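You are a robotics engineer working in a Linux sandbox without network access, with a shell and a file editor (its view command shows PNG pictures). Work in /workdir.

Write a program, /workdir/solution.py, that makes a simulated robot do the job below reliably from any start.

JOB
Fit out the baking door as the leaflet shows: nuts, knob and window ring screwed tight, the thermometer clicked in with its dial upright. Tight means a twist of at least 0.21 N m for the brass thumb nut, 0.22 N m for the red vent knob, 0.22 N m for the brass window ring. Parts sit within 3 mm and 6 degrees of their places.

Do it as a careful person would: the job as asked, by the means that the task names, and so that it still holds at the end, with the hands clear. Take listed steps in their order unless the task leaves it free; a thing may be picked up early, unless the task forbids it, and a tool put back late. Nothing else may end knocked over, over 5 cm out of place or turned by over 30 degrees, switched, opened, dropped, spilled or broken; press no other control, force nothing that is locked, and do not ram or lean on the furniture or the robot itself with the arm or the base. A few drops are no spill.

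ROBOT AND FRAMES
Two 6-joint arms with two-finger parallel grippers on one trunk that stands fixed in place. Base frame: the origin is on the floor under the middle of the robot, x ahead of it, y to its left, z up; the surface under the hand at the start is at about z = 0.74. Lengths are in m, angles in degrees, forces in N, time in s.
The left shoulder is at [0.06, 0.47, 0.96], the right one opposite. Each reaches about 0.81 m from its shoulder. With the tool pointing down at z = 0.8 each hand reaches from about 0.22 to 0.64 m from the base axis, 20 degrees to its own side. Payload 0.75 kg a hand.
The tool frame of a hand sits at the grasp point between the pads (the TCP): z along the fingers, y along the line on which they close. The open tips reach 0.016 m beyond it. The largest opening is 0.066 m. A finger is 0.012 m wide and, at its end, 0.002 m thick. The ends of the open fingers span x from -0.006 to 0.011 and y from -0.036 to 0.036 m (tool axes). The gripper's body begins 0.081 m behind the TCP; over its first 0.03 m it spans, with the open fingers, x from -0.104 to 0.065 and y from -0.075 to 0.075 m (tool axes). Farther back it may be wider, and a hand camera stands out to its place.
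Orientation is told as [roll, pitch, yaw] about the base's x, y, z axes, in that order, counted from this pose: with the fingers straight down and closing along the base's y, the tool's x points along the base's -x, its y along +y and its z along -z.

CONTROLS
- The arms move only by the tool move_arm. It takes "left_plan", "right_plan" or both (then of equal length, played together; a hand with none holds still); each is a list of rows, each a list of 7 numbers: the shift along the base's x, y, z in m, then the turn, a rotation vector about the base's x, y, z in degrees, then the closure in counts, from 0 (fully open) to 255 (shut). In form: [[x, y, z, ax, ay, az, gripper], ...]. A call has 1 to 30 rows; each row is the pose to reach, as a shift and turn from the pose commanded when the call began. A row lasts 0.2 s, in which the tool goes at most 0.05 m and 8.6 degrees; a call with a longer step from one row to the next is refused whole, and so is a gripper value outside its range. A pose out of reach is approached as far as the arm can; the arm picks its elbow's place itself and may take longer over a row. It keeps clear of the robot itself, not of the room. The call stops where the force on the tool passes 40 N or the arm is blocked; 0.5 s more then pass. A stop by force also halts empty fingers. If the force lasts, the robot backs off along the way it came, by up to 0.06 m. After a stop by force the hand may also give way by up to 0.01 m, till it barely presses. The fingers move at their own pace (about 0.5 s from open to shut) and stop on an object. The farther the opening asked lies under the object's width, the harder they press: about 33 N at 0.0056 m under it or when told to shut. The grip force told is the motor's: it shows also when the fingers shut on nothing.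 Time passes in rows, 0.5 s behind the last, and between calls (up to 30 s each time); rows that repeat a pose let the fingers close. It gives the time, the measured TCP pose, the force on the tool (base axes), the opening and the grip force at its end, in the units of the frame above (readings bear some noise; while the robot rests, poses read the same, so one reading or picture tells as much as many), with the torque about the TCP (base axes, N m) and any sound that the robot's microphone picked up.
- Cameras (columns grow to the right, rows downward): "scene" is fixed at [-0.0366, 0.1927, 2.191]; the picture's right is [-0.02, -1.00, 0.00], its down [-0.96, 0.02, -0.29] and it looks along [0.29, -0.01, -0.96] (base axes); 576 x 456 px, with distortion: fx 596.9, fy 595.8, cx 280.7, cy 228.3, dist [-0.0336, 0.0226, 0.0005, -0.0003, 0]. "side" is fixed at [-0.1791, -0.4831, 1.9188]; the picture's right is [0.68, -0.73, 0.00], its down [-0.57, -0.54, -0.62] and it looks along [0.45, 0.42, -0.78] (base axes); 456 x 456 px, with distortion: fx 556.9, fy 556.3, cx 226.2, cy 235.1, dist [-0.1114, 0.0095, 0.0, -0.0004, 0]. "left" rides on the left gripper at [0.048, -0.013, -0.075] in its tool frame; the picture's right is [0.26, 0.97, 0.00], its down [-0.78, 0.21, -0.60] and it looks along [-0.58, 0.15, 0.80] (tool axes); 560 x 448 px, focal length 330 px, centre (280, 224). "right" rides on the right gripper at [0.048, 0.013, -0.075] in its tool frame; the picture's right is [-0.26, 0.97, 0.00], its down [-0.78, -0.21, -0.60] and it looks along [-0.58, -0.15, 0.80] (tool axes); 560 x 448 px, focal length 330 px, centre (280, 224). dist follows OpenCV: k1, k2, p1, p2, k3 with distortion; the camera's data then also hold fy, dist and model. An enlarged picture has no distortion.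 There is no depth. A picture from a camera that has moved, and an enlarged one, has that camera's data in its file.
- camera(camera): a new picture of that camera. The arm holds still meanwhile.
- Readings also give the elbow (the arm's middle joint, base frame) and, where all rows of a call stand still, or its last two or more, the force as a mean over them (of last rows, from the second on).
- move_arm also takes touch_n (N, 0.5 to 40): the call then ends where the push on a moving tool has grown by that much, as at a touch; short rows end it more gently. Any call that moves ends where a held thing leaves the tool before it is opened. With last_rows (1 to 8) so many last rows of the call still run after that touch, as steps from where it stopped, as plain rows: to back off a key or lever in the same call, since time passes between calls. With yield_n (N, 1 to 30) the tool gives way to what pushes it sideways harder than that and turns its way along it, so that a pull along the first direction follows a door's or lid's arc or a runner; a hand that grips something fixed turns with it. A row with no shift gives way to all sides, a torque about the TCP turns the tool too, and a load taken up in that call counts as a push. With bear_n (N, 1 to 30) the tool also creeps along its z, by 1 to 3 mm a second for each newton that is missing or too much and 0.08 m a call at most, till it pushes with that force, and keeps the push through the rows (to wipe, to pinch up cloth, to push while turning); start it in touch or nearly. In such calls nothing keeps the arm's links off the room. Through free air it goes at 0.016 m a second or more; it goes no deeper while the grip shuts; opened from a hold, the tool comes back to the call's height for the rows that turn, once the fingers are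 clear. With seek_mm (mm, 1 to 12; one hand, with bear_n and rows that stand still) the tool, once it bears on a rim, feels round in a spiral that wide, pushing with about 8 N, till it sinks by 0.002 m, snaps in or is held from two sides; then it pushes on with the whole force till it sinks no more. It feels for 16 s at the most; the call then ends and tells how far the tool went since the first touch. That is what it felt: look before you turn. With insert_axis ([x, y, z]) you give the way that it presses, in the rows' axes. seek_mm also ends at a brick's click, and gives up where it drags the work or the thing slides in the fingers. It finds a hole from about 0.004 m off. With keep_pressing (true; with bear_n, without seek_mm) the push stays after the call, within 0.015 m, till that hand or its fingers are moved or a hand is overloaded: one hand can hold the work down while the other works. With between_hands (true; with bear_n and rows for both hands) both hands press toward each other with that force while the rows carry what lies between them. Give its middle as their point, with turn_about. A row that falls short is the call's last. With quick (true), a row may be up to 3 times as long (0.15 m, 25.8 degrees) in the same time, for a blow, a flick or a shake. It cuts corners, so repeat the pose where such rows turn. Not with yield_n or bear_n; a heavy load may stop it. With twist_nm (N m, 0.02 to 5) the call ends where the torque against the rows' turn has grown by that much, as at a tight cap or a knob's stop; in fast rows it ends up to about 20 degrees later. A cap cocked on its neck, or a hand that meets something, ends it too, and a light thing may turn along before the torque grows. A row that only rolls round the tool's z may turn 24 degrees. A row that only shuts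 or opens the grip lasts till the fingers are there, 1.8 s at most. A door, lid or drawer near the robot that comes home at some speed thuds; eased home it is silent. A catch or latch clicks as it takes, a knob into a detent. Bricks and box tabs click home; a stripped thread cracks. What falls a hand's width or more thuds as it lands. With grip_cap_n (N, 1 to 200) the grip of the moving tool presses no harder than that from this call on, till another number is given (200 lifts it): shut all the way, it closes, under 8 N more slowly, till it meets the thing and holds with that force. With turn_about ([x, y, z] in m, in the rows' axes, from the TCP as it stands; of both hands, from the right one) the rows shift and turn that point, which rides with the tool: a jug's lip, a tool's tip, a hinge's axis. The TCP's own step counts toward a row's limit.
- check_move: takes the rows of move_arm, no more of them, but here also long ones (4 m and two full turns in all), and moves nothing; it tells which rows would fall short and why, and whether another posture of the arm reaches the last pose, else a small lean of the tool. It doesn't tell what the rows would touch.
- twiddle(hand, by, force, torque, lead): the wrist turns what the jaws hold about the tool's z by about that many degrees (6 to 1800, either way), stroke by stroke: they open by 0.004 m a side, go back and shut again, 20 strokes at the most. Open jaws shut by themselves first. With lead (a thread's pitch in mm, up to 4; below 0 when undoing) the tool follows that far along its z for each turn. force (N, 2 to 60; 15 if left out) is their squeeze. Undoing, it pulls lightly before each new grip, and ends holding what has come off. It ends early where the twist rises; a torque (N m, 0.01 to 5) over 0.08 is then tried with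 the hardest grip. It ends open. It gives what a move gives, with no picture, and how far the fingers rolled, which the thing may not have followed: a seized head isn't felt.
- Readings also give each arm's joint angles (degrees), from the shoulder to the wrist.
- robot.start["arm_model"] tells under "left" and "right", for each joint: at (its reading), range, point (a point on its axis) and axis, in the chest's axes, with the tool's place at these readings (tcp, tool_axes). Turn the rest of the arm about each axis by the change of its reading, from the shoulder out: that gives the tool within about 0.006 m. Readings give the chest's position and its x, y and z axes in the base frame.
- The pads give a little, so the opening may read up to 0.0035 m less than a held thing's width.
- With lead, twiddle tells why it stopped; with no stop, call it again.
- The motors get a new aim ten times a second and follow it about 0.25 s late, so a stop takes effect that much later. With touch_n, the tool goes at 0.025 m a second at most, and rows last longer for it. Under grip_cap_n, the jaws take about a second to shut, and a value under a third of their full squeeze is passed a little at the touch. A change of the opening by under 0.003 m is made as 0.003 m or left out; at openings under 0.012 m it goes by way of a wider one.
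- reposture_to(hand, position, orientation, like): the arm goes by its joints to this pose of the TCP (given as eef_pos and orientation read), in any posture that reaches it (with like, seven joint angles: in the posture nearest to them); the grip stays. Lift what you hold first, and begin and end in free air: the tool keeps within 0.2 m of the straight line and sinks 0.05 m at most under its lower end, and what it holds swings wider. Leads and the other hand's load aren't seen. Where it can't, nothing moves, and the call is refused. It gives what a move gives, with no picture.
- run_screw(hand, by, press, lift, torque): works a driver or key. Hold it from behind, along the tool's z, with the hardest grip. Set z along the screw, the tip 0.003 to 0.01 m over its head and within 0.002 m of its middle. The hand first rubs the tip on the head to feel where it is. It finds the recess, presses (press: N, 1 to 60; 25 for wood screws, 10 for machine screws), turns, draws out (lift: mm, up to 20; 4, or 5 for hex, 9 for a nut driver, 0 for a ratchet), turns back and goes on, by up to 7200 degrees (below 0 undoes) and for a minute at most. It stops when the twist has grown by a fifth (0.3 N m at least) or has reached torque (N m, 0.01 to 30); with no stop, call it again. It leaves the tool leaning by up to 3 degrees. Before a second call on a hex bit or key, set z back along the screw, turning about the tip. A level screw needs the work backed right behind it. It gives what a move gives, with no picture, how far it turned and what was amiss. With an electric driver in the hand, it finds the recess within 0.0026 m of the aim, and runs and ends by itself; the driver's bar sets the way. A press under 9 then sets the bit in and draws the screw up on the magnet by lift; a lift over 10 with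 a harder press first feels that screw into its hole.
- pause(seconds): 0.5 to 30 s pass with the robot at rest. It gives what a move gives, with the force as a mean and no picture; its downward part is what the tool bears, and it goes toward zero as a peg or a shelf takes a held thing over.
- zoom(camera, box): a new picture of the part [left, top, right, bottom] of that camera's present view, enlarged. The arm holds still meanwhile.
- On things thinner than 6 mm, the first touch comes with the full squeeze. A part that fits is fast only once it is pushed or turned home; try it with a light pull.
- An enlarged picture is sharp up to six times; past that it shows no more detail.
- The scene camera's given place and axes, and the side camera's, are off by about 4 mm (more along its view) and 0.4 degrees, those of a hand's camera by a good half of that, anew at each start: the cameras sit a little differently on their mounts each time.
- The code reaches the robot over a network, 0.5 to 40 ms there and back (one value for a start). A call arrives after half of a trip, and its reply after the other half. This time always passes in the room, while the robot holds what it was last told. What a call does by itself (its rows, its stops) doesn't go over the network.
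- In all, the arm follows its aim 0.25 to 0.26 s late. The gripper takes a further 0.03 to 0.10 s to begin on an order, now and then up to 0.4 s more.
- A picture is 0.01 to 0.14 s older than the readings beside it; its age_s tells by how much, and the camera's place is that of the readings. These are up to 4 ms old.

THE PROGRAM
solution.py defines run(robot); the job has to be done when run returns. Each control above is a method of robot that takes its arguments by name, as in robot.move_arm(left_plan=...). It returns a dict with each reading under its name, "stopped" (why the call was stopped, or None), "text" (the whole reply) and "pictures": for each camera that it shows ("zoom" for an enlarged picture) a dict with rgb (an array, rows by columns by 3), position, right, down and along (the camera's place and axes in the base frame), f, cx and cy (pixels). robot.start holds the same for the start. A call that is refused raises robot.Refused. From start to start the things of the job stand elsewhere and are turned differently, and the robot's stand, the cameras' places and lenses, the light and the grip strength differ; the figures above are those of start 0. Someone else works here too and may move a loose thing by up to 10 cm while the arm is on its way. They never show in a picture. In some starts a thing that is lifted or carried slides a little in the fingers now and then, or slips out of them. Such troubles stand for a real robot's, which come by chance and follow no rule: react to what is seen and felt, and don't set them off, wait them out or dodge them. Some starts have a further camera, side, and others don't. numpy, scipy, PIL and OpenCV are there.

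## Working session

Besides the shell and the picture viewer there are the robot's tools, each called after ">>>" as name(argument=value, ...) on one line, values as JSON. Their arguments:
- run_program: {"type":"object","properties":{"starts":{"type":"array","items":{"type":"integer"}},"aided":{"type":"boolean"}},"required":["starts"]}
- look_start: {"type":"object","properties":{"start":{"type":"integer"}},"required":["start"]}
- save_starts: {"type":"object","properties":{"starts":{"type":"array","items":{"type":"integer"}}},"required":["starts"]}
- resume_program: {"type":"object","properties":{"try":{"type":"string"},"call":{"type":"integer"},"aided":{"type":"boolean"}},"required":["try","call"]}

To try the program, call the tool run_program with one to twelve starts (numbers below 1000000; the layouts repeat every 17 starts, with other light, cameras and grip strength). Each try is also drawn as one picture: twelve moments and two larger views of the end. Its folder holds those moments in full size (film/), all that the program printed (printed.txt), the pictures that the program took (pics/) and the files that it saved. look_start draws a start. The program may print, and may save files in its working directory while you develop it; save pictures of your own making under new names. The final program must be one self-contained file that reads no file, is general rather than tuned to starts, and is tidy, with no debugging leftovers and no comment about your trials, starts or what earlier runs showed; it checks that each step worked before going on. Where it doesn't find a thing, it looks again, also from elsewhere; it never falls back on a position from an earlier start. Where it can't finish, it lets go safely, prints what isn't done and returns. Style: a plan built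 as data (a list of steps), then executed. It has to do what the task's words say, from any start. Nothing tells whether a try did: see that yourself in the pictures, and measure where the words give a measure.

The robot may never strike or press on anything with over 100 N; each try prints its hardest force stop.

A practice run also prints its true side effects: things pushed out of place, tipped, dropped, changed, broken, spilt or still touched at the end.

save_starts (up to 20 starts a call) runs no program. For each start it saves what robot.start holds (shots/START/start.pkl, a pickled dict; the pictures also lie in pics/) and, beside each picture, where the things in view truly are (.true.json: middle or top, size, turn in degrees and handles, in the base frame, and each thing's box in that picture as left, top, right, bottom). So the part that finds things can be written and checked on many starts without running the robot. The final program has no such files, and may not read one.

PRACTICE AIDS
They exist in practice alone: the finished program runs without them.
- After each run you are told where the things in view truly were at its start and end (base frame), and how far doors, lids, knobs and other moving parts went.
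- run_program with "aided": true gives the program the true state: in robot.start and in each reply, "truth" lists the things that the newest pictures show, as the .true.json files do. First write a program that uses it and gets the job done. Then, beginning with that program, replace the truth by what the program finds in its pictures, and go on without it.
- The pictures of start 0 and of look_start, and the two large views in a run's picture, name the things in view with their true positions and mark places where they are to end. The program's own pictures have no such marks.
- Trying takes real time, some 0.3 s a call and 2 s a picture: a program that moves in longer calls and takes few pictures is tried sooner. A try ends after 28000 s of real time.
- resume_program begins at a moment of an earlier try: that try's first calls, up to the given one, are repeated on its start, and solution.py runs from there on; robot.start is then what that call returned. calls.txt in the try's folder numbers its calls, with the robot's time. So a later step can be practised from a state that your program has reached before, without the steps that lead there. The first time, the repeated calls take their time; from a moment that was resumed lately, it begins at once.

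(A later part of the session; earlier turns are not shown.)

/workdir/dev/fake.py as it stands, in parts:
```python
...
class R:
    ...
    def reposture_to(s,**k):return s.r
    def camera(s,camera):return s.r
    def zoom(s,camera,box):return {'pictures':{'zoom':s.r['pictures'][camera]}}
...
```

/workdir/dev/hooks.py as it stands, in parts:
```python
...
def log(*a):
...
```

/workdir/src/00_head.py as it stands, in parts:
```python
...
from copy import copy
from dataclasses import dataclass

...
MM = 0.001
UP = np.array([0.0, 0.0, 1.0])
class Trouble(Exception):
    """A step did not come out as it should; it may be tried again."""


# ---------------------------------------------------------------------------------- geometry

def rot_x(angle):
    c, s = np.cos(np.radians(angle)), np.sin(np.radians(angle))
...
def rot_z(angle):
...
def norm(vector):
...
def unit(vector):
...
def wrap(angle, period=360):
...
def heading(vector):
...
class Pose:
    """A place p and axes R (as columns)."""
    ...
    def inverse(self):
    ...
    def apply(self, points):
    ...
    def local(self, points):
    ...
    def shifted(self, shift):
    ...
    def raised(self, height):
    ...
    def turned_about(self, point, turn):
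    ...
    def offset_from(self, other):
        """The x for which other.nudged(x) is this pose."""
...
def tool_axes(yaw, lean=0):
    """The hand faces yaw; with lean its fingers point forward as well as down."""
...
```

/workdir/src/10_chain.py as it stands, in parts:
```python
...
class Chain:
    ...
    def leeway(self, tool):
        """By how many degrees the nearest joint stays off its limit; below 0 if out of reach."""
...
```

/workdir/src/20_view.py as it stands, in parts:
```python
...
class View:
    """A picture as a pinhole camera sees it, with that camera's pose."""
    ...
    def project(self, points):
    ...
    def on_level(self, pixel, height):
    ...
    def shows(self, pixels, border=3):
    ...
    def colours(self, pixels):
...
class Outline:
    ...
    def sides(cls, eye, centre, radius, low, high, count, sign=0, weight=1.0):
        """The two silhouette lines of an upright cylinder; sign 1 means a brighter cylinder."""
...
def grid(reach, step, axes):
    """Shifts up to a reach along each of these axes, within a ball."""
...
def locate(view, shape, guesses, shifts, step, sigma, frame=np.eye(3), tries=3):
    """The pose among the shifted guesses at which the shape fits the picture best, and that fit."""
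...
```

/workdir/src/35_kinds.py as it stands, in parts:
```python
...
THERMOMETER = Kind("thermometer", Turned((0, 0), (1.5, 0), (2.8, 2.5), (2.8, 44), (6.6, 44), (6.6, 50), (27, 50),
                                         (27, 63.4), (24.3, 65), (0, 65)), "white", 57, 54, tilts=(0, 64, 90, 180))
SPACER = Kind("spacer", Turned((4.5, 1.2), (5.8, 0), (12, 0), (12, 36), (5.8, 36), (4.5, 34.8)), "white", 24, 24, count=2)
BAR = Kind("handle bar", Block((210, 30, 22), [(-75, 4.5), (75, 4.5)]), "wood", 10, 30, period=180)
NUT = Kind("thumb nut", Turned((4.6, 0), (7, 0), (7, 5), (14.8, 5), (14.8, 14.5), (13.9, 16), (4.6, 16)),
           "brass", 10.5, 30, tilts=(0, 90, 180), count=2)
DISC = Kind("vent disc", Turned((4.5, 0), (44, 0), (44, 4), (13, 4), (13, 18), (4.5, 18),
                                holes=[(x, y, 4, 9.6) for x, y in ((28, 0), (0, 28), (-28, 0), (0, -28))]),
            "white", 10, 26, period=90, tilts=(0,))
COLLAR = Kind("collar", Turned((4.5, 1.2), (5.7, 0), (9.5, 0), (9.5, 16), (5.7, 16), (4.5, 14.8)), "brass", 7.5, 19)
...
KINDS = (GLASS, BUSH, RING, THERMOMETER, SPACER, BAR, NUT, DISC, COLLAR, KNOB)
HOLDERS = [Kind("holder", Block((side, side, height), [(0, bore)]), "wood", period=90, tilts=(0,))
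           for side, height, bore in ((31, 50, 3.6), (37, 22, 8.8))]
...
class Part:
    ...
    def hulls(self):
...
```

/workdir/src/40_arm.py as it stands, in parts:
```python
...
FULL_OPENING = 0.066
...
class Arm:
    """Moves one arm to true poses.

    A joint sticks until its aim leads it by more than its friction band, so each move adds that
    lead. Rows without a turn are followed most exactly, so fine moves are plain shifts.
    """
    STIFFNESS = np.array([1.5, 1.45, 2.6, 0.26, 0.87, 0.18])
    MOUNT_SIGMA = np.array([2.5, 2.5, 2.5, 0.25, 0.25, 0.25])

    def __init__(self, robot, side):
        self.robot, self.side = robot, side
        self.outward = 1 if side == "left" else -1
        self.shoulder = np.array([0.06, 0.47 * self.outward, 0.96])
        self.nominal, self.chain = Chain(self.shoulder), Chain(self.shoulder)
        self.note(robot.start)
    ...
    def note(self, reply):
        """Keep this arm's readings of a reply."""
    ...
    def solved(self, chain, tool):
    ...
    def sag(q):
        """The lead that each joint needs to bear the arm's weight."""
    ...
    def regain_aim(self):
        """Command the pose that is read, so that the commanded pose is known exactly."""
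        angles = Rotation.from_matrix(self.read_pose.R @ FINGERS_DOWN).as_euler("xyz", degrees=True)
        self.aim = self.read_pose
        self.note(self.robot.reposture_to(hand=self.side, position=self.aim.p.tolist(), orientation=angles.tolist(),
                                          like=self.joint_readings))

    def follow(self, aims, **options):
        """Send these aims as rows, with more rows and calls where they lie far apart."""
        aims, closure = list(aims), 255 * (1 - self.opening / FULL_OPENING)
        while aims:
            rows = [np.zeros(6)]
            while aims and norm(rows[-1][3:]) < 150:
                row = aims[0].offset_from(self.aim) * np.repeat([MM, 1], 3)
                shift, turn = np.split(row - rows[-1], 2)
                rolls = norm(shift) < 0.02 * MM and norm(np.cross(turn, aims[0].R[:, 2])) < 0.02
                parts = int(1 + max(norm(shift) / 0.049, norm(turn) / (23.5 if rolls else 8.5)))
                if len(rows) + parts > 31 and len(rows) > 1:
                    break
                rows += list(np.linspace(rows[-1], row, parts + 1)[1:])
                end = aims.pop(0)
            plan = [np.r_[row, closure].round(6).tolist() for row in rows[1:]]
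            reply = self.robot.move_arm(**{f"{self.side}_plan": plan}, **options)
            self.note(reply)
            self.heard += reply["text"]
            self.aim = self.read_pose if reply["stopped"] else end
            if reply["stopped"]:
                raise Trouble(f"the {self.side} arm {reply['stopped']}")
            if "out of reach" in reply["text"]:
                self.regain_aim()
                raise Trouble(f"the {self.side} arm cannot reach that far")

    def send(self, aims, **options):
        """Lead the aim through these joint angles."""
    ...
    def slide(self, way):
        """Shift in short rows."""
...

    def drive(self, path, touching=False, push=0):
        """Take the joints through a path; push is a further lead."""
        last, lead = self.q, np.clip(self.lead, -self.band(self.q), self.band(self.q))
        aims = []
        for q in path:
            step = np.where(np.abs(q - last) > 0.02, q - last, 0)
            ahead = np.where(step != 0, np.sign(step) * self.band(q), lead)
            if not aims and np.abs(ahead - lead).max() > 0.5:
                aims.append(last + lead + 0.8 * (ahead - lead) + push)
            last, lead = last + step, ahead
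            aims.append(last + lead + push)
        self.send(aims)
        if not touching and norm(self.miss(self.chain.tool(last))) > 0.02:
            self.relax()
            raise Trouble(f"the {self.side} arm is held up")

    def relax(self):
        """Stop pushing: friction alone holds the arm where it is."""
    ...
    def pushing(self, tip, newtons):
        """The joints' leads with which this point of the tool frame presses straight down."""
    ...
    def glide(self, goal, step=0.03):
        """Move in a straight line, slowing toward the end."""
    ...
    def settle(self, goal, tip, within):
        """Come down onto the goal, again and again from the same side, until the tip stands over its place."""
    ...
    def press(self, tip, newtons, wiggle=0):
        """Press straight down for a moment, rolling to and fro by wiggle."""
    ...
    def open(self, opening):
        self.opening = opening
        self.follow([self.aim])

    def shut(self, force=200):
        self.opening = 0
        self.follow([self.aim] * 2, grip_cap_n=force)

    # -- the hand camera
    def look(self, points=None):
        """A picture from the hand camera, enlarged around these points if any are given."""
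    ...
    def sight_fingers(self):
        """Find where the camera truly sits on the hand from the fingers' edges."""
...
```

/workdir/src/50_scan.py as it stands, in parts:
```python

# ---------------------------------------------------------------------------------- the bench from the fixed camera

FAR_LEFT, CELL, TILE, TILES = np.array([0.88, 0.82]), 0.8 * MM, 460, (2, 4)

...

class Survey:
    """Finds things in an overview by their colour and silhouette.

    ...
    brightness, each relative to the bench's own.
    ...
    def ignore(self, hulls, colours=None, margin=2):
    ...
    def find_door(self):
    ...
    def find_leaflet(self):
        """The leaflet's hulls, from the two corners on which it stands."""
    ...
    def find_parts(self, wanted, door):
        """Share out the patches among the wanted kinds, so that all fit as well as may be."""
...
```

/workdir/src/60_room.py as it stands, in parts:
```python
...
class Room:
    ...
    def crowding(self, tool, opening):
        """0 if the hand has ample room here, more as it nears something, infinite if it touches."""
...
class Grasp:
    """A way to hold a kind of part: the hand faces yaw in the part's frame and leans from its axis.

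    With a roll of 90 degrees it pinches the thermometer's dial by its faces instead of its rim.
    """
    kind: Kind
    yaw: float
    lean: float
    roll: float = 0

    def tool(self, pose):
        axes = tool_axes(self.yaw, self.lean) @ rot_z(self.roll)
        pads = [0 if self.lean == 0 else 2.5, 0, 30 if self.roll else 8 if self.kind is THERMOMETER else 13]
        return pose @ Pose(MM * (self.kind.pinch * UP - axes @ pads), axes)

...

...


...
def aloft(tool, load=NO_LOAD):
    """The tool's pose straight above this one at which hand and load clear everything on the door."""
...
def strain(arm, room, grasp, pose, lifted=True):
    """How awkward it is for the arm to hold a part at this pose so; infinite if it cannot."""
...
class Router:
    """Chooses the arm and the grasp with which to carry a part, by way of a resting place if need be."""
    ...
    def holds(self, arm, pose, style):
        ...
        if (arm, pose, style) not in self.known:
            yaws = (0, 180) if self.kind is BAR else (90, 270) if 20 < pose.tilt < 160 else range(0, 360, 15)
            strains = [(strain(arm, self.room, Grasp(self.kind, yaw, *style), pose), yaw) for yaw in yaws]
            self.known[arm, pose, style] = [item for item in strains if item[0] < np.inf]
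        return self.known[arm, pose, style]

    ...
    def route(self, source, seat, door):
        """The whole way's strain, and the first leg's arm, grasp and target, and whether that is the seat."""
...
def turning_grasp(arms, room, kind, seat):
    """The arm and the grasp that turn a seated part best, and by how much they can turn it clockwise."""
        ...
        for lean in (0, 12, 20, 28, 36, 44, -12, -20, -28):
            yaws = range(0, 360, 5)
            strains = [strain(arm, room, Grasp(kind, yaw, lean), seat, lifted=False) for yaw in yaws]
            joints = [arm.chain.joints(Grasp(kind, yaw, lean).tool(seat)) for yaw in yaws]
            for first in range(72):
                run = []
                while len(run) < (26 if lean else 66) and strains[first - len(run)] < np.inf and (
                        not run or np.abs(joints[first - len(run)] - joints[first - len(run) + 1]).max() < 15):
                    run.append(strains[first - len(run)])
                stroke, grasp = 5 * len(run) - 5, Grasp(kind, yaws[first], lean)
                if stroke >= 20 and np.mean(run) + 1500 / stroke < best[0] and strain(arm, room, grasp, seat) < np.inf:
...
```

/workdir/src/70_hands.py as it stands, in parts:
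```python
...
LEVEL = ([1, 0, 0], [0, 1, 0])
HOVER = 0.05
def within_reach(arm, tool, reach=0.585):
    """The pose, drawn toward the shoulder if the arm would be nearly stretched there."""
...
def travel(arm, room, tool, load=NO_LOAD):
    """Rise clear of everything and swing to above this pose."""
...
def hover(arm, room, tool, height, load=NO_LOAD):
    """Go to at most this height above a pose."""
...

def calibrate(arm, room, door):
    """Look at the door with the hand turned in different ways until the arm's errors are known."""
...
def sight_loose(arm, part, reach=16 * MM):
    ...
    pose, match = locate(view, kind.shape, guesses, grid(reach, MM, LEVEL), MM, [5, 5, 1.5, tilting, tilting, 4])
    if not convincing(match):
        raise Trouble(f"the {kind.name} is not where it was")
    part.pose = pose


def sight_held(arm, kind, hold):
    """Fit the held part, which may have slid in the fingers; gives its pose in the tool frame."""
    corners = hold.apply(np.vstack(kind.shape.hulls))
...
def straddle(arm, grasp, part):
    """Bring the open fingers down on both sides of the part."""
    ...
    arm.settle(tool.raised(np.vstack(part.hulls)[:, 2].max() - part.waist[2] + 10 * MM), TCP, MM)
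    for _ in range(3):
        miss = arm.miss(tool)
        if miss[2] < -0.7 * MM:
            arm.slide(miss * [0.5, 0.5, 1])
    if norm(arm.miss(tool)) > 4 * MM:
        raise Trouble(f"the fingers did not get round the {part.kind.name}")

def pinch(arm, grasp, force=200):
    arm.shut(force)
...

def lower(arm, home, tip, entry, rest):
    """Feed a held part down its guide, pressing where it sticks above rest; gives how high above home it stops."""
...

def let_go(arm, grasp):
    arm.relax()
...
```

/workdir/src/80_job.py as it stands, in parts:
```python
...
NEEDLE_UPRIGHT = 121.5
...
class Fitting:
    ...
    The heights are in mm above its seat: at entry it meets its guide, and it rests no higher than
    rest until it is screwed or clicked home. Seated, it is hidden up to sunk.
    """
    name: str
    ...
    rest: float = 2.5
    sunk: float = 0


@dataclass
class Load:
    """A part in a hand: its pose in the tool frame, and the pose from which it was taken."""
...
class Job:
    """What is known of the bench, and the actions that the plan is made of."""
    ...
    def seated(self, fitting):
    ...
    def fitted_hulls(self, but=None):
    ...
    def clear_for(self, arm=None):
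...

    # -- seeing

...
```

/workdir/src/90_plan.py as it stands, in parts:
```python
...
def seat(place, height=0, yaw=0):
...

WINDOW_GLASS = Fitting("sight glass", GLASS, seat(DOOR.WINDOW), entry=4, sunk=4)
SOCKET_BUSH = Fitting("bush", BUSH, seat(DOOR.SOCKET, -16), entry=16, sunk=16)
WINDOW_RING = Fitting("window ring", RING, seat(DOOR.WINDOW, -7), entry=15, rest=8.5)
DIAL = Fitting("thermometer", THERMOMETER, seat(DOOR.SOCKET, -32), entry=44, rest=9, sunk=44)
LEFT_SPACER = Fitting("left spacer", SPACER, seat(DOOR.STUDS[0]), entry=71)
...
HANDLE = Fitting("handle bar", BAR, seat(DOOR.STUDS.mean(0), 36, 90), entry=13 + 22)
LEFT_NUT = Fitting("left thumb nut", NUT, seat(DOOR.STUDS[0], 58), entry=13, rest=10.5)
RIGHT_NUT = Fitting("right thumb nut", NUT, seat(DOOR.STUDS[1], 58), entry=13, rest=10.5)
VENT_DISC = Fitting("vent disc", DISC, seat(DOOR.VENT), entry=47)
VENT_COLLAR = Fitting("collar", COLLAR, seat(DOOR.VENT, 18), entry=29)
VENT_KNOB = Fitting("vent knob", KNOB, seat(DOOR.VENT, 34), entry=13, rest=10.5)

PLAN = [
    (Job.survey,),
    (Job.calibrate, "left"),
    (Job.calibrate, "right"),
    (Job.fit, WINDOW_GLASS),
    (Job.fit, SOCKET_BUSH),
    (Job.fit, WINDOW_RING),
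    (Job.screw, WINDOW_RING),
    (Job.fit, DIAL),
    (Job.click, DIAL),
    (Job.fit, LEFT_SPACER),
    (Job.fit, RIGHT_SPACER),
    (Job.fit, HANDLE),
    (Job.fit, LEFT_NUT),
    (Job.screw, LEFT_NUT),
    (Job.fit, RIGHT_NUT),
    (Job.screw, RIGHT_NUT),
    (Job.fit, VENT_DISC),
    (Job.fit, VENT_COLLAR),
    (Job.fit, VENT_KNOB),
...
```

```bash
cd /workdir && grep -h "heard" runs/013*/dev.txt | cut -c1-100 | sed 's/.*heard/heard/' | sort | uniq -c; python3 - <<'E'
def sub(path, a, b):
    s=open(path).read(); assert s.count(a)==1,(path,a,s.count(a)); open(path,'w').write(s.replace(a,b))
sub('src/00_head.py','''it may be tried again."""
''','''it may be tried again."""


class Stopped(Trouble):
    """A move ended early."""
''')
A='src/40_arm.py'
sub(A,"STIFFNESS = np.array([1.5, 1.45, 2.6, 0.26, 0.87, 0.18])","STIFFNESS = np.array([3.2, 3.1, 5.2, 0.4, 1.2, 0.22])")
sub(A,'''        self.aim = self.read_pose
        self.note(self.robot.reposture_to(''','''        self.aim, self.astray = self.read_pose, False
        self.note(self.robot.reposture_to(''')
sub(A,'''            self.aim = self.read_pose if reply["stopped"] else end
            if reply["stopped"]:
                raise Trouble(f"the {self.side} arm {reply['stopped']}")
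            if "out of reach" in reply["text"]:
                self.regain_aim()
                raise Trouble(f"the {self.side} arm cannot reach that far")
''','''            self.aim = end
            if reply["stopped"] or "out of reach" in reply["text"]:
                self.aim, self.astray = self.nominal.tool(self.q + self.sag(self.q)), True
                raise Stopped(f"the {self.side} arm {reply['stopped'] or 'fell short'}")
''')
sub(A,"def drive(self, path, touching=False, push=0):","def drive(self, path, push=0, **options):")
sub(A,'''        self.send(aims)
        if not touching and norm(''','''        self.send(aims, **options)
        if norm(''')
sub(A,'''        self.opening = opening
        self.follow([self.aim])

    def shut(self, force=200):
        self.opening = 0
        self.follow([self.aim] * 2, grip_cap_n=force)
''','''        """Move the fingers, with the joints relaxed; an opening of 0 grips."""
        self.opening = opening
        self.send([self.q] * 2)
''')
R='src/60_room.py'
sub(R,'''    With a roll of 90 degrees it pinches the thermometer's dial by its faces instead of its rim.
''','''    With a roll of 90 degrees it pinches the thermometer's dial by its faces instead of its rim.
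    A deep grasp has the part farther up the fingers.
''')
sub(R,'''    roll: float = 0

''','''    roll: float = 0
    deep: bool = False

''')
sub(R,"30 if self.roll else 8 if self.kind is THERMOMETER else 13]","30 if self.roll else 9 if self.deep or self.kind is THERMOMETER else 13]")
sub(R,'''            yaws = (0, 180) if self.kind is BAR else (90, 270) if 20 < pose.tilt < 160 else range(0, 360, 15)
''','''            yaws = (0, 180) if self.kind is BAR else (90, 270) if 20 < pose.tilt < 160 else range(0, 360, 15)
            if self.kind is DISC:
                yaws = [yaw for yaw in yaws if 30 <= yaw % 90 <= 60]  # fingertips would drop into its holes
''')
s=open(R).read()
a=s.index("            yaws = range(0, 360, 5)\n"); b=s.index("            for first in range(72):")
s=s[:a]+'''            grasps = [Grasp(kind, yaw, lean, deep=True) for yaw in range(0, 360, 5)]
            strains = [strain(arm, room, grasp, seat, lifted=False) for grasp in grasps]
            joints = [arm.chain.joints(grasp.tool(seat)) for grasp in grasps]
'''+s[b:]
s=s.replace("5 * len(run) - 5, Grasp(kind, yaws[first], lean)","5 * len(run) - 5, grasps[first]")
s=s.replace('''                while len(run) < (26 if lean else 66) and''','''                while len(run) < (23 if lean else 66) and''')
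open(R,'w').write(s)
K='src/35_kinds.py'
sub(K,'"brass", 10.5, 30,','"brass", 11, 30,')
sub(K,'"white", 10, 26, period=90','"white", 11.5, 26, period=90')
sub(K,"(27, 63.4), (24.3, 65), (0, 65))","(27, 63.4), (24.3, 65), (0, 65))")

H='src/70_hands.py'
s=open(H).read()
a=s.index("def calibrate(arm, room, door):"); b=s.index("def sight_held(")
s=s[:a]+'''def look_from(arm, room, target, yaw, lean, distance, roll=0):
    """Point the hand camera at a target, with the hand turned by yaw from the arm's line; gives whether it can."""
    axes = tool_axes(heading(target - arm.shoulder) + yaw, lean) @ rot_x(roll)
    eye = target - distance * axes @ arm.mount.R @ unit([0, -0.27, 1])
    tool = within_reach(arm, Pose(eye - axes @ arm.mount.p, axes), 0.56)
    if arm.chain.leeway(tool) < 0 or room.crowding(tool.raised(-0.03), FULL_OPENING):
        return False
    travel(arm, room, tool.raised(-0.02))
    return True


def calibrate(arm, room, door):
    """Look at the door with the hand turned in different ways until the arm's errors are known."""
    seen, fingers = 0, False
    for x, y, *stance in ((-60, 60, 0, 15, 0.33), (0, 0, 0, 12, 0.29), (-20, 30, 65, 0, 0.27, 15), (-20, 30, -70, 5, 0.27, -15),
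                          (-70, 90, 150, -5, 0.28), (-40, 40, -140, -5, 0.28), (40, 0, -15, 25, 0.27),
                          (-60, 80, 30, 10, 0.3, -10), (-60, 80, -30, 10, 0.3, 10)):
        if look_from(arm, room, door.apply([x * MM, y * MM * arm.outward, DOOR.TOP]), *stance):
            fingers = fingers or arm.sight_fingers()
            seen += bool(arm.sight_door(door, rough=True))
        if seen >= 6 and fingers:
            break
    if seen < 4 or not fingers:
        raise Trouble(f"the {arm.side} camera could not make out the door")


def convincing(match):
    return match.share > 0.45 and match.count > 25


def sight_loose(arm, part, reach):
    """Fit a part that rests within reach of where it is thought to be; gives whether it is there."""
    kind, tipped = part.kind, 20 < part.pose.tilt < 160
    view = arm.look(np.vstack([np.vstack(part.hulls) + shift for shift in grid(reach, reach, LEVEL)]))
    turns = np.arange(-12, 13, 3) if kind.period or tipped else [0]
    guesses = [part.pose.turned_about(part.centre, rot_z(turn)) for turn in turns]
    tilting = 2 if tipped or kind is THERMOMETER else 0.3
    pose, match = locate(view, kind.shape, guesses, grid(reach, MM, LEVEL), MM, [5, 5, 1.5, tilting, tilting, 4])
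    if convincing(match):
        part.pose = pose
    return convincing(match)


'''+s[b:]
s=s.replace('''gives its pose in the tool frame."""''','''gives its pose in the tool frame, or None."""''')
s=s.replace('''    if not convincing(match):
        raise Trouble(f"the {kind.name} is not in the hand as it should be")
    return tool.inverse() @ pose
''','''    return tool.inverse() @ pose if convincing(match) else None
''')
s=s.replace('''    for _ in range(3):
        miss = arm.miss(tool)
        if miss[2] < -0.7 * MM:
            arm.slide(miss * [0.5, 0.5, 1])
''','''    for short in (1.5 * MM, 0, 0):
        miss = arm.miss(tool.raised(short))
        if miss[2] < -MM:
            arm.slide(miss * [0.5, 0.5, 1])
''')
a=s.index("def pinch(arm"); b=s.index("def lower(")
s=s[:a]+'''def holding(arm, grasp):
    return abs(arm.width - grasp.width + 1.5 * MM) < 3.2 * MM


def pinch(arm, grasp):
    arm.open(0)
    if not holding(arm, grasp):
        raise Trouble(f"the fingers did not close on the {grasp.kind.name}")


'''+s[b:]
a=s.index("def let_go(")
s=s[:a]+'''def let_go(arm, opening):
    arm.open(opening)
    arm.glide(arm.tool.raised(min(HOVER, aloft(arm.tool).p[2] - arm.tool.p[2])), 0.015)
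    arm.opening = FULL_OPENING
    if arm.astray:
        arm.regain_aim()


class Strokes:
    """A hand that turns a seated part about its upright axis; its angle runs clockwise from 0 to span."""
    PITCH = 1.25 * MM
    RISING = 0.16

    def __init__(self, arm, grasp, span, part):
        self.arm, self.grasp, self.span, self.part, self.angle = arm, grasp, span, part, 0
        self.tip = grasp.tool(part.pose).local(part.waist)

    def tool(self, angle):
        return self.grasp.tool(self.part.pose @ Pose(R=rot_z(-angle)))

    @property
    def offset(self):
        """Where the part is from its place between the fingers, in the tool's axes."""
        return self.arm.tool.local(self.part.waist) - self.tip

    def turn_to(self, angle, step, push=0, **options):
        """Turn the hand in rows of this step, with this further lead in its joints."""
        arm = self.arm
        angles = np.linspace(self.angle, angle, int(2 + abs(angle - self.angle) / step))[1:]
        if self.grasp.lean == 0:
            arm.send([arm.q + push + (angle - self.angle) * np.eye(6)[5] for angle in angles], **options)
        else:
            arm.drive([arm.solved(arm.chain, self.tool(angle)) for angle in angles], push, **options)

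    def twist_by(self, turn, newtons=0):
        """Turn the gripped part while bearing down on it; gives the twist at the end, or None if that rose on the way."""
        arm, goal = self.arm, self.angle + turn
        push = arm.pushing(self.tip, newtons) - arm.pushing(self.tip, 0) * (1 if self.grasp.lean else 0.6)
        try:
            self.turn_to(goal, 8 if self.grasp.lean else 11, push, **({"twist_nm": 0.12} if turn > 10 else {}))
            twist = arm.twist / np.cos(np.radians(self.grasp.lean))
        except Stopped:
            if not holding(arm, self.grasp):
                raise
            twist = None
        self.angle = goal + self.tool(goal).offset_from(arm.tool)[5]
        self.part.pose = self.part.pose.shifted(-self.offset[1] * arm.tool.R[:, 1] * [1, 1, 0])
        return twist

    def grip_at(self, angle):
        """Turn the open hand to this angle and take hold."""
        arm = self.arm
        if abs(angle - self.angle) > 1:
            self.turn_to(angle, 8 if self.grasp.lean else 23)
        self.angle = angle
        for _ in range(2):
            if abs(self.offset[0]) > 1.2 * MM or norm(self.offset) > 2.5 * MM:
                arm.glide(self.tool(angle))
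        if abs(self.offset[0]) > 2.5 * MM or norm(self.offset) > 4.5 * MM:
            let_go(arm, self.grasp.opening)
            straddle(arm, replace(self.grasp, yaw=self.grasp.yaw - angle), self.part)
        pinch(arm, self.grasp)

    def release(self):
        self.arm.open(self.grasp.opening)

    def tighten(self, twist, height):
        """Screw the part down from this height till it resists with this twist; gives how far it came down."""
        spent, wary, sunk, twists = 0, 0, 0, [0]
        while spent < 360 * height / self.PITCH + 1400:
            self.grip_at(0)
            while self.angle < self.span - 5 and abs(self.offset[0]) < 3 * MM:
                start = self.angle
                felt = self.twist_by(min(4 if wary else 110, self.span - start), 1.5 if spent < 400 else 0)
                wary = 4 if felt is None or felt > self.RISING else max(wary - 1, 0)
                twists += [] if felt is None else [felt]
                spent += max(self.angle - start, 8)
                drop = self.PITCH * (self.angle - start) / 360
                self.part.pose, sunk = self.part.pose.raised(-drop * (sunk < height)), sunk + drop
                slips = abs(self.offset[0]) > 2 * MM
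                if min(twists[-2:]) > twist or slips and sorted(twists[-6:])[-2] > 0.85 * twist:
                    return sunk
            self.release()
        raise Trouble(f"the {self.part.kind.name} does not get tight")


def needle_heading(view, pose):
    """Where the red needle points on the dial of a thermometer at this pose, or None if it isn't seen."""
    cells = 0.25 * MM * np.stack([*np.mgrid[-110:111, -110:111], np.zeros((221, 221))], -1)
    pixels = view.project(pose.apply(THERMOMETER.shape.height * UP) + cells)
    red, green, blue = np.moveaxis(view.colours(pixels) + 2, 2, 0)
    redness = np.log(2 * red / (green + blue))
    reddish = (redness > np.median(redness[70:-70, 70:-70]) + 0.3) & view.shows(pixels)
    count, labels = cv2.connectedComponents(np.uint8(reddish))
    patches = sorted((cells[labels == k][:, :2] for k in range(1, count)), key=len, reverse=True)
    for patch in patches:
        if len(patch) > 120:
            spread, axes = np.linalg.eigh(np.cov(patch.T))
            middle = patch.mean(0)
            if spread[1] > 30 * spread[0] and abs(middle @ axes[:, 0]) < 6 * MM < abs(middle @ axes[:, 1]) < 18 * MM:
                return heading(axes[:, 1] * np.sign(middle @ axes[:, 1]))
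    return None
'''
open(H,'w').write(s)
sub('src/00_head.py',"from dataclasses import dataclass","from dataclasses import dataclass, replace")

S='src/50_scan.py'
s=open(S).read()
a=s.index("FAR_LEFT, CELL"); b=s.index("class Survey:")
s=s[:a]+'''CELL, TILE = 0.8 * MM, 460


def from_above(eye, far_left, rows, columns, picture_of):
    """The bench as a camera at eye would see it if it looked straight down, pieced together from tiles.

    picture_of gives a view that shows these four corners of a tile, or None.
    """
    cy, cx = (far_left - eye[:2]) / CELL
    picture = dict(rgb=np.zeros((rows * TILE, columns * TILE, 3), np.uint8), f=(eye[2] - TABLE) / CELL, cx=cx, cy=cy,
                   position=eye, right=[0, -1, 0], down=[-1, 0, 0], along=-UP)
    plan = View(picture)
    corners = np.float32([(0, 0), (TILE, 0), (TILE, TILE), (0, TILE)])
    for row, column in np.ndindex(rows, columns):
        points = np.array([plan.on_level(pixel, TABLE) for pixel in corners + TILE * np.array([column, row])])
        tile = picture_of(points)
        if tile:
            warp = cv2.getPerspectiveTransform(np.float32(tile.project(points)), corners)
            picture["rgb"][row * TILE:(row + 1) * TILE, column * TILE:(column + 1) * TILE] = cv2.warpPerspective(
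                tile.rgb, warp, (TILE, TILE), flags=cv2.INTER_CUBIC)
    return View(picture)


def overview(robot):
    """The whole bench, from enlarged pictures of the fixed camera."""
    def enlarged(points):
        pixels = scene.project(points)
        box = np.r_[np.maximum(pixels.min(0) - 3, 0), np.minimum(pixels.max(0) + 3, scene.size)]
        if (box[2:] - box[:2]).min() > 20:
            return View(robot.zoom(camera="scene", box=box.tolist())["pictures"]["zoom"])

    scene = View(robot.start["pictures"]["scene"])
    return from_above(scene.pose.p, np.array([0.88, 0.82]), 2, 4, enlarged)


def close_up(arm, middle):
    """The piece of bench round this place, from the hand camera."""
    view = arm.look()
    return from_above(view.pose.p, middle[:2] + TILE * CELL / 2, 1, 1, lambda points: view)


'''+s[b:]
s=s.replace("the bench from the fixed camera","the bench from above")
open(S,'w').write(s)

J='src/80_job.py'
s=open(J).read()
s=s.replace('''    rest until it is screwed or clicked home. Seated, it is hidden up to sunk.
''','''    rest until it is screwed or clicked home. Seated, it is hidden up to sunk. It is screwed down
    till the wrist reads this twist (N m), which leaves a margin over the twist that the job asks for.
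''').replace("    sunk: float = 0\n","    sunk: float = 0\n    twist: float = 0\n")
a=s.index("    # -- seeing")
s=s[:a]+'''    def nearest_arm(self, place):
        return min(self.arms, key=lambda arm: norm(place - arm.shoulder))

    # -- seeing

    def survey(self):
        """Find the door and the loose parts with the fixed camera."""
        self.clear_for()
        survey = Survey(overview(self.robot))
        door = survey.find_door()
        if self.door is None or np.abs(door.apply(DOOR.rim) - self.door.apply(DOOR.rim)).max() > 1.2 * MM:
            self.door = door
        self.ignore_door(survey)
        self.leaflet = self.leaflet or survey.find_leaflet()
        survey.ignore(self.leaflet)
        self.holders = self.holders or survey.find_parts(HOLDERS, door)
        fitted = [fitting.kind for fitting in self.heights]
        self.loose = []
        self.add_loose(survey, [kind for kind in KINDS for _ in range(kind.count - fitted.count(kind))])

    def ignore_door(self, survey):
        survey.ignore([self.door.apply(DOOR.rim)], ["any", "iron"])
        survey.ignore([self.door.apply(hull) for hull in DOOR.hulls[1:]] + self.fitted_hulls())

    def add_loose(self, survey, kinds):
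        for part in survey.find_parts(kinds, self.door):
            if part.kind is THERMOMETER and part.pose.tilt < 20:
                others = [holder for holder in self.holders if holder.kind is not HOLDERS[0]]
                self.holders = others + [Part(HOLDERS[0], part.pose)]
                part.pose = part.pose.raised(6 * MM)
            self.loose.append(part)

    def parts(self, kind):
        return [part for part in self.loose if part.kind is kind]

    def search(self, kind):
        """Go over the bench with the hand cameras till such a part is found."""
        for arm in self.arms:
            self.clear_for(arm)
            for x, y in ((0.3, 0.1), (0.3, 0.33), (0.3, 0.58), (0.56, 0.58), (0.56, 0.33), (0.56, 0.1)):
                middle = np.array([x, y * arm.outward, TABLE])
                if look_from(arm, self.room(), middle, 0, -15, 0.36):
                    survey = Survey(close_up(arm, middle))
                    self.ignore_door(survey)
                    survey.ignore(self.leaflet + [hull for part in self.loose for hull in part.hulls])
                    self.add_loose(survey, [kind])
                    if self.parts(kind):
                        return
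        raise Trouble(f"no {kind.name} is to be seen")

    def calibrate(self, side):
        arm = next(arm for arm in self.arms if arm.side == side)
        self.clear_for(arm)
        calibrate(arm, self.room(), self.door)

    def sight_door(self, arm):
        hiding = self.fitted_hulls() + [hull for part in self.loose for hull in part.hulls]
        if arm.sight_door(self.door, hiding) is False:
            raise Trouble("the door is not where it was")

    def look_at(self, arm, fitting):
        corners = np.vstack(self.seated(fitting).hulls)
        corners = corners[corners[:, 2] > corners[:, 2].min() + (fitting.sunk - 0.1) * MM]
        return arm.look(np.vstack([corners + shift for shift in grid(8 * MM, 8 * MM, np.eye(3))]))

    def sight_seated(self, arm, fitting):
        """Measure how high a part sits on its guide; gives its pose, or None if it isn't made out."""
        part, shape = self.seated(fitting), fitting.kind.shape.sunk(fitting.sunk * MM)
        shifts = np.vstack([grid(2.1 * MM, 0.7 * MM, LEVEL) + rise * MM * UP for rise in np.arange(-7, 7.1, 0.5)])
        turns = np.arange(-42, 43, 6) if fitting.kind is DISC else [0]
        guesses = [part.pose @ Pose(R=rot_z(turn)) for turn in turns]
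        pose, match = locate(self.look_at(arm, fitting), shape, guesses, shifts, 0.8 * MM, [0.5, 0.5, 3, 0.5, 0.5, 3])
        if not convincing(match):
            return None
        self.heights[fitting] += (pose.p - part.pose.p)[2]
        return pose

    def views_of(self, arm, place):
        """Leave the hand camera where it is, then point it at the place from other sides."""
        yield
        for yaw in (0, 65, -65):
            if look_from(arm, self.room(), place, yaw, 5, 0.25):
                yield

    def misfits(self, arm, fitting, highest):
        """None as soon as the part is seen no higher than highest (mm); else the poses in which it was seen."""
        poses = []
        for _ in self.views_of(arm, self.seated(fitting).centre):
            self.sight_door(arm)
            pose = self.sight_seated(arm, fitting)
            if pose and self.heights[fitting] < highest * MM:
                return None
            poses += [pose] if pose else []
        return poses

    # -- carrying

    def take(self, arm, grasp, part):
        """Take hold of a loose part; gives False if it is not as planned for."""
        room = self.room(part)
        self.clear_for(arm)
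        hover(arm, room, grasp.tool(part.pose), HOVER)
        if not sight_loose(arm, part, 16 * MM):
            if not any(sight_loose(arm, part, 36 * MM) for _ in self.views_of(arm, part.centre)):
                self.survey()
                self.loose = [other for other in self.loose if norm(other.centre - part.centre) > 0.008]
                return False
        tool = grasp.tool(part.pose)
        if arm.chain.leeway(tool) < 0 or room.crowding(tool, grasp.opening) == np.inf:
            return False
        if norm(arm.miss(tool)[:2]) > 0.02 or norm(tool.offset_from(arm.tool)[3:]) > 15:
            hover(arm, room, tool, HOVER)
        straddle(arm, grasp, part)
        pinch(arm, grasp)
        hold = arm.tool.inverse() @ part.pose
        self.load = Load(arm, grasp, part, hold.shifted(hold.apply(part.kind.pinch * MM * UP) * [0, -1, 0]), part.pose)
        return True

    def put(self, target, entry=0, rest=2.5 * MM, on_door=False):
        """Set the load down at the target, by way of a guide that begins at entry; gives how high it stopped."""
        load, arm, kind = self.load, self.load.arm, self.load.part.kind
        hover(arm, self.room(load.part), (target @ load.hold.inverse()).raised(entry), 0.02, load.points)
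        for _ in range(4):
            if not holding(arm, load.grasp):
                raise Trouble(f"the {kind.name} has slipped")
            load.hold = sight_held(arm, kind, load.hold) or load.hold
            load.part.pose = arm.tool @ load.hold
            if on_door:
                self.sight_door(arm)
            home, tip = target @ load.hold.inverse(), load.hold.p
            arm.settle(home.raised(entry + 4 * MM), tip, 0.45 * MM if entry else 2 * MM)
            height = lower(arm, home, tip, entry, rest)
            if height < rest or not entry:
                load.part.pose, self.load = target, None
                let_go(arm, load.grasp.opening)
                return height
            arm.relax()
            arm.glide(home.raised(entry + 0.015), 0.01)
        raise Trouble(f"the {kind.name} does not go in")

    def fetch(self, fitting, part=None):
        """Carry this part, or the handiest, to its seat, by way of a resting place where one grasp won't do."""
        kind = fitting.kind
        for _ in range(7):
            if not self.parts(kind):
                self.search(kind)
            routes = [(Router(self.arms, self.room(part), kind).route(part.pose, self.door @ fitting.seat, self.door), part)
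                      for part in ([part] if part in self.loose else self.parts(kind))]
            (cost, *leg), part = min(routes, key=lambda route: route[0][0])
            if cost == np.inf:
                raise Trouble(f"no hand can bring the {kind.name} to its place")
            arm, grasp, target, last = leg
            if not self.take(arm, grasp, part):
                continue
            if last:
                self.heights[fitting] = self.put(target, fitting.entry * MM, fitting.rest * MM, on_door=True)
                self.loose.remove(part)
                return arm
            self.put(target)
        raise Trouble(f"the {kind.name} cannot be got hold of")

    def reach_for(self, fitting):
        """Get a hand ready above a seated part to turn it."""
        arm, grasp, span = turning_grasp(self.arms, self.room(fitting), fitting.kind, self.seated(fitting).pose)
        self.clear_for(arm)
        hover(arm, self.room(), grasp.tool(self.seated(fitting).pose), 0.035)
        self.sight_door(arm)
        self.sight_seated(arm, fitting)
        return Strokes(arm, grasp, span, self.seated(fitting))

    # -- the plan's actions

    def fit(self, fitting):
        """Put a part in its place; take it up again where it is seen to sit too high."""
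        part = None
        for _ in range(3):
            if fitting in self.heights:
                arm = self.nearest_arm(self.seated(fitting).centre)
                self.clear_for(arm)
                look_from(arm, self.room(), self.seated(fitting).centre, 0, 15, 0.25)
            else:
                arm = self.fetch(fitting, part)
            felt = self.heights[fitting]
            poses = self.misfits(arm, fitting, fitting.rest)
            if poses is None:
                return
            if len(poses) < 2:
                self.heights[fitting] = felt
                return
            del self.heights[fitting]
            part = Part(fitting.kind, poses[-1])
            self.loose.append(part)
        raise Trouble(f"the {fitting.name} does not sit in its place")

    def screw(self, fitting):
        """Screw a part down until it is tight; undo it where it gets tight before it is down."""
        strokes = self.reach_for(fitting)
        arm, height = strokes.arm, self.heights[fitting]
        straddle(arm, strokes.grasp, strokes.part)
        sunk = strokes.tighten(fitting.twist, height)
        let_go(arm, strokes.grasp.opening)
        self.heights[fitting] = max(height - sunk, 0)
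        if self.heights[fitting] > 2.5 * MM and self.misfits(arm, fitting, 2.5):
            strokes = self.reach_for(fitting)
            straddle(strokes.arm, strokes.grasp, strokes.part)
            strokes.turn(-360 * (1 + max(sunk, 0) / Strokes.PITCH))
            raise Trouble(f"the {fitting.name} went on askew")
        self.heights[fitting] = 0

    def dial_error(self, arm, fitting):
        """By how much the dial has to be turned clockwise to stand upright."""
        for _ in range(2):
            needle = needle_heading(self.look_at(arm, fitting), self.seated(fitting).pose)
            if needle is not None:
                return wrap(needle - NEEDLE_UPRIGHT - self.door.yaw)
        raise Trouble("the dial cannot be read")

    def turn_upright(self, fitting):
        """Turn the thermometer until its dial reads upright."""
        strokes = self.reach_for(fitting)
        error = self.dial_error(strokes.arm, fitting)
        if abs(error) > 2:
            straddle(strokes.arm, strokes.grasp, strokes.part)
            for _ in range(4):
                if abs(error) > 1.5:
                    strokes.turn(error)
                    error = self.dial_error(strokes.arm, fitting)
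            let_go(strokes.arm, strokes.grasp.opening)
        if abs(error) > 3.5:
            raise Trouble("the dial is not upright")

    def click(self, fitting):
        """Press on the dial with both fingertips, ever harder, till it snaps in."""
        def snapped():
            return any("snap" in arm.heard for arm in self.arms)

        strokes = self.reach_for(fitting)
        arm, tips, axes = strokes.arm, np.array([3, 0, 16.6]) * MM, strokes.tool(0).R
        if not snapped():
            arm.opening = 0.034
            arm.settle(Pose(strokes.part.pose.apply((fitting.kind.shape.height + 5 * MM) * UP) - axes @ tips, axes), tips, MM)
            for newtons in (2, 2, 5, 9, 13, 17, 21, 25, 29, 33):
                if not snapped():
                    arm.press(tips, newtons)
            let_go(arm, arm.opening)
        if not snapped() and self.misfits(arm, fitting, 2.5) is not None:
            raise Trouble("the thermometer did not click in")
        self.heights[fitting] = 0

    def recover(self):
        """Set down what is held, get the hands clear and look at the bench anew."""
        load = self.load
        if load and holding(load.arm, load.grasp):
            upright = load.part.kind is THERMOMETER and load.origin.tilt < 20
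            self.put(load.origin, 44 * MM * upright)
        self.load = None
        for arm in sorted(self.arms, key=lambda arm: arm.opening):
            arm.astray = True
            let_go(arm, min(arm.width + 14 * MM, FULL_OPENING))
        self.survey()
'''
open(J,'w').write(s)
sub(H,'''    def tighten(self, twist, height):''','''    def turn(self, turn):
        """Turn the part by so much, in as many strokes as that takes."""
        count = int(1 + abs(turn) / self.span)
        for stroke in [turn / count] * count:
            self.grip_at(np.clip(self.angle, max(-stroke, 0), self.span - max(stroke, 0)))
            self.turn_to(self.angle + stroke, 8 if self.grasp.lean else 11)
            self.angle += stroke
            self.release()

    def tighten(self, twist, height):''')
P='src/90_plan.py'
sub(P,"seat(DOOR.WINDOW), entry=4, sunk=4)","seat(DOOR.WINDOW), entry=4, rest=2.7, sunk=4)")
sub(P,"seat(DOOR.WINDOW, -7), entry=15, rest=8.5)","seat(DOOR.WINDOW, -8), entry=16, rest=10, twist=0.42)")
sub(P,"entry=44, rest=9, sunk=44)","entry=44, rest=11, sunk=44)")
sub(P,"seat(DOOR.STUDS[0], 58), entry=13, rest=10.5)","seat(DOOR.STUDS[0], 58), entry=13, rest=10.5, twist=0.32)")
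sub(P,"seat(DOOR.STUDS[1], 58), entry=13, rest=10.5)","seat(DOOR.STUDS[1], 58), entry=13, rest=10.5, twist=0.32)")
sub(P,"seat(DOOR.VENT, 34), entry=13, rest=10.5)","seat(DOOR.VENT, 34), entry=13, rest=10.5, twist=0.35)")
sub(P,'''    (Job.screw, WINDOW_RING),
    (Job.fit, DIAL),
    (Job.click, DIAL),
''','''    (Job.screw, WINDOW_RING),
    (Job.survey,),
    (Job.fit, DIAL),
    (Job.turn_upright, DIAL),
    (Job.click, DIAL),
    (Job.turn_upright, DIAL),
''')
sub(P,'''    (Job.screw, LEFT_NUT),
''','''    (Job.screw, LEFT_NUT),
    (Job.survey,),
''')
sub(P,'''    (Job.screw, RIGHT_NUT),
''','''    (Job.screw, RIGHT_NUT),
    (Job.survey,),
''')
open(P,'a').write('''ATTEMPTS = 4


def describe(step):
    action, *details = step
    return " ".join([action.__name__.replace("_", " ")] + [getattr(detail, "name", detail) for detail in details])


def carry_out(job, step):
    """Do one step of the plan, tidying up and trying again where it goes wrong; gives whether it got done."""
    action, *details = step
    for attempt in range(ATTEMPTS):
        try:
            if attempt:
                job.recover()
            action(job, *details)
            return True
        except (Trouble, job.robot.Refused) as trouble:
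            print(f"{describe(step)}: {trouble}")
    return False


def run(robot):
    job = Job(robot)
    for index, step in enumerate(PLAN):
        if not carry_out(job, step):
            carry_out(job, (Job.recover,))
            print("Not done:", "; ".join(describe(step) for step in PLAN[index:] if len(step) > 1))
            return
    print("The door is fitted out.")
''')
E
python3 dev/build.py
```

```text
      2 heard: snap']
1948 lines
```

```bash
cd /workdir && ls && wc -l src/* dev/*.py
```

```text
dev
pics
plans
runs
shots
solution.py
src
start0
   124 src/00_head.py
    68 src/10_chain.py
   256 src/20_view.py
   161 src/30_shapes.py
    66 src/35_kinds.py
   254 src/40_arm.py
   158 src/50_scan.py
   191 src/60_room.py
   265 src/70_hands.py
   326 src/80_job.py
    79 src/90_plan.py
    11 dev/a1.py
    45 dev/a2.py
    45 dev/a3.py
    11 dev/a4.py
    26 dev/a5.py
    31 dev/a6.py
    15 dev/a7.py
    56 dev/a8.py
    37 dev/b1.py
    37 dev/b2.py
    44 dev/base0.py
     7 dev/build.py
    12 dev/c1.py
    11 dev/c2.py
    58 dev/c3.py
    19 dev/c4.py
    16 dev/c5.py
    25 dev/c6.py
    50 dev/e1.py
    25 dev/e2.py
   111 dev/e3.py
    22 dev/e4.py
    53 dev/e5.py
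    22 dev/f1.py
    19 dev/f2.py
    25 dev/f3.py
    21 dev/fake.py
     8 dev/g.py
    69 dev/hooks.py
    12 dev/lib.py
     9 dev/mont.py
    15 dev/show.py
    27 dev/t1.py
  2942 total
```

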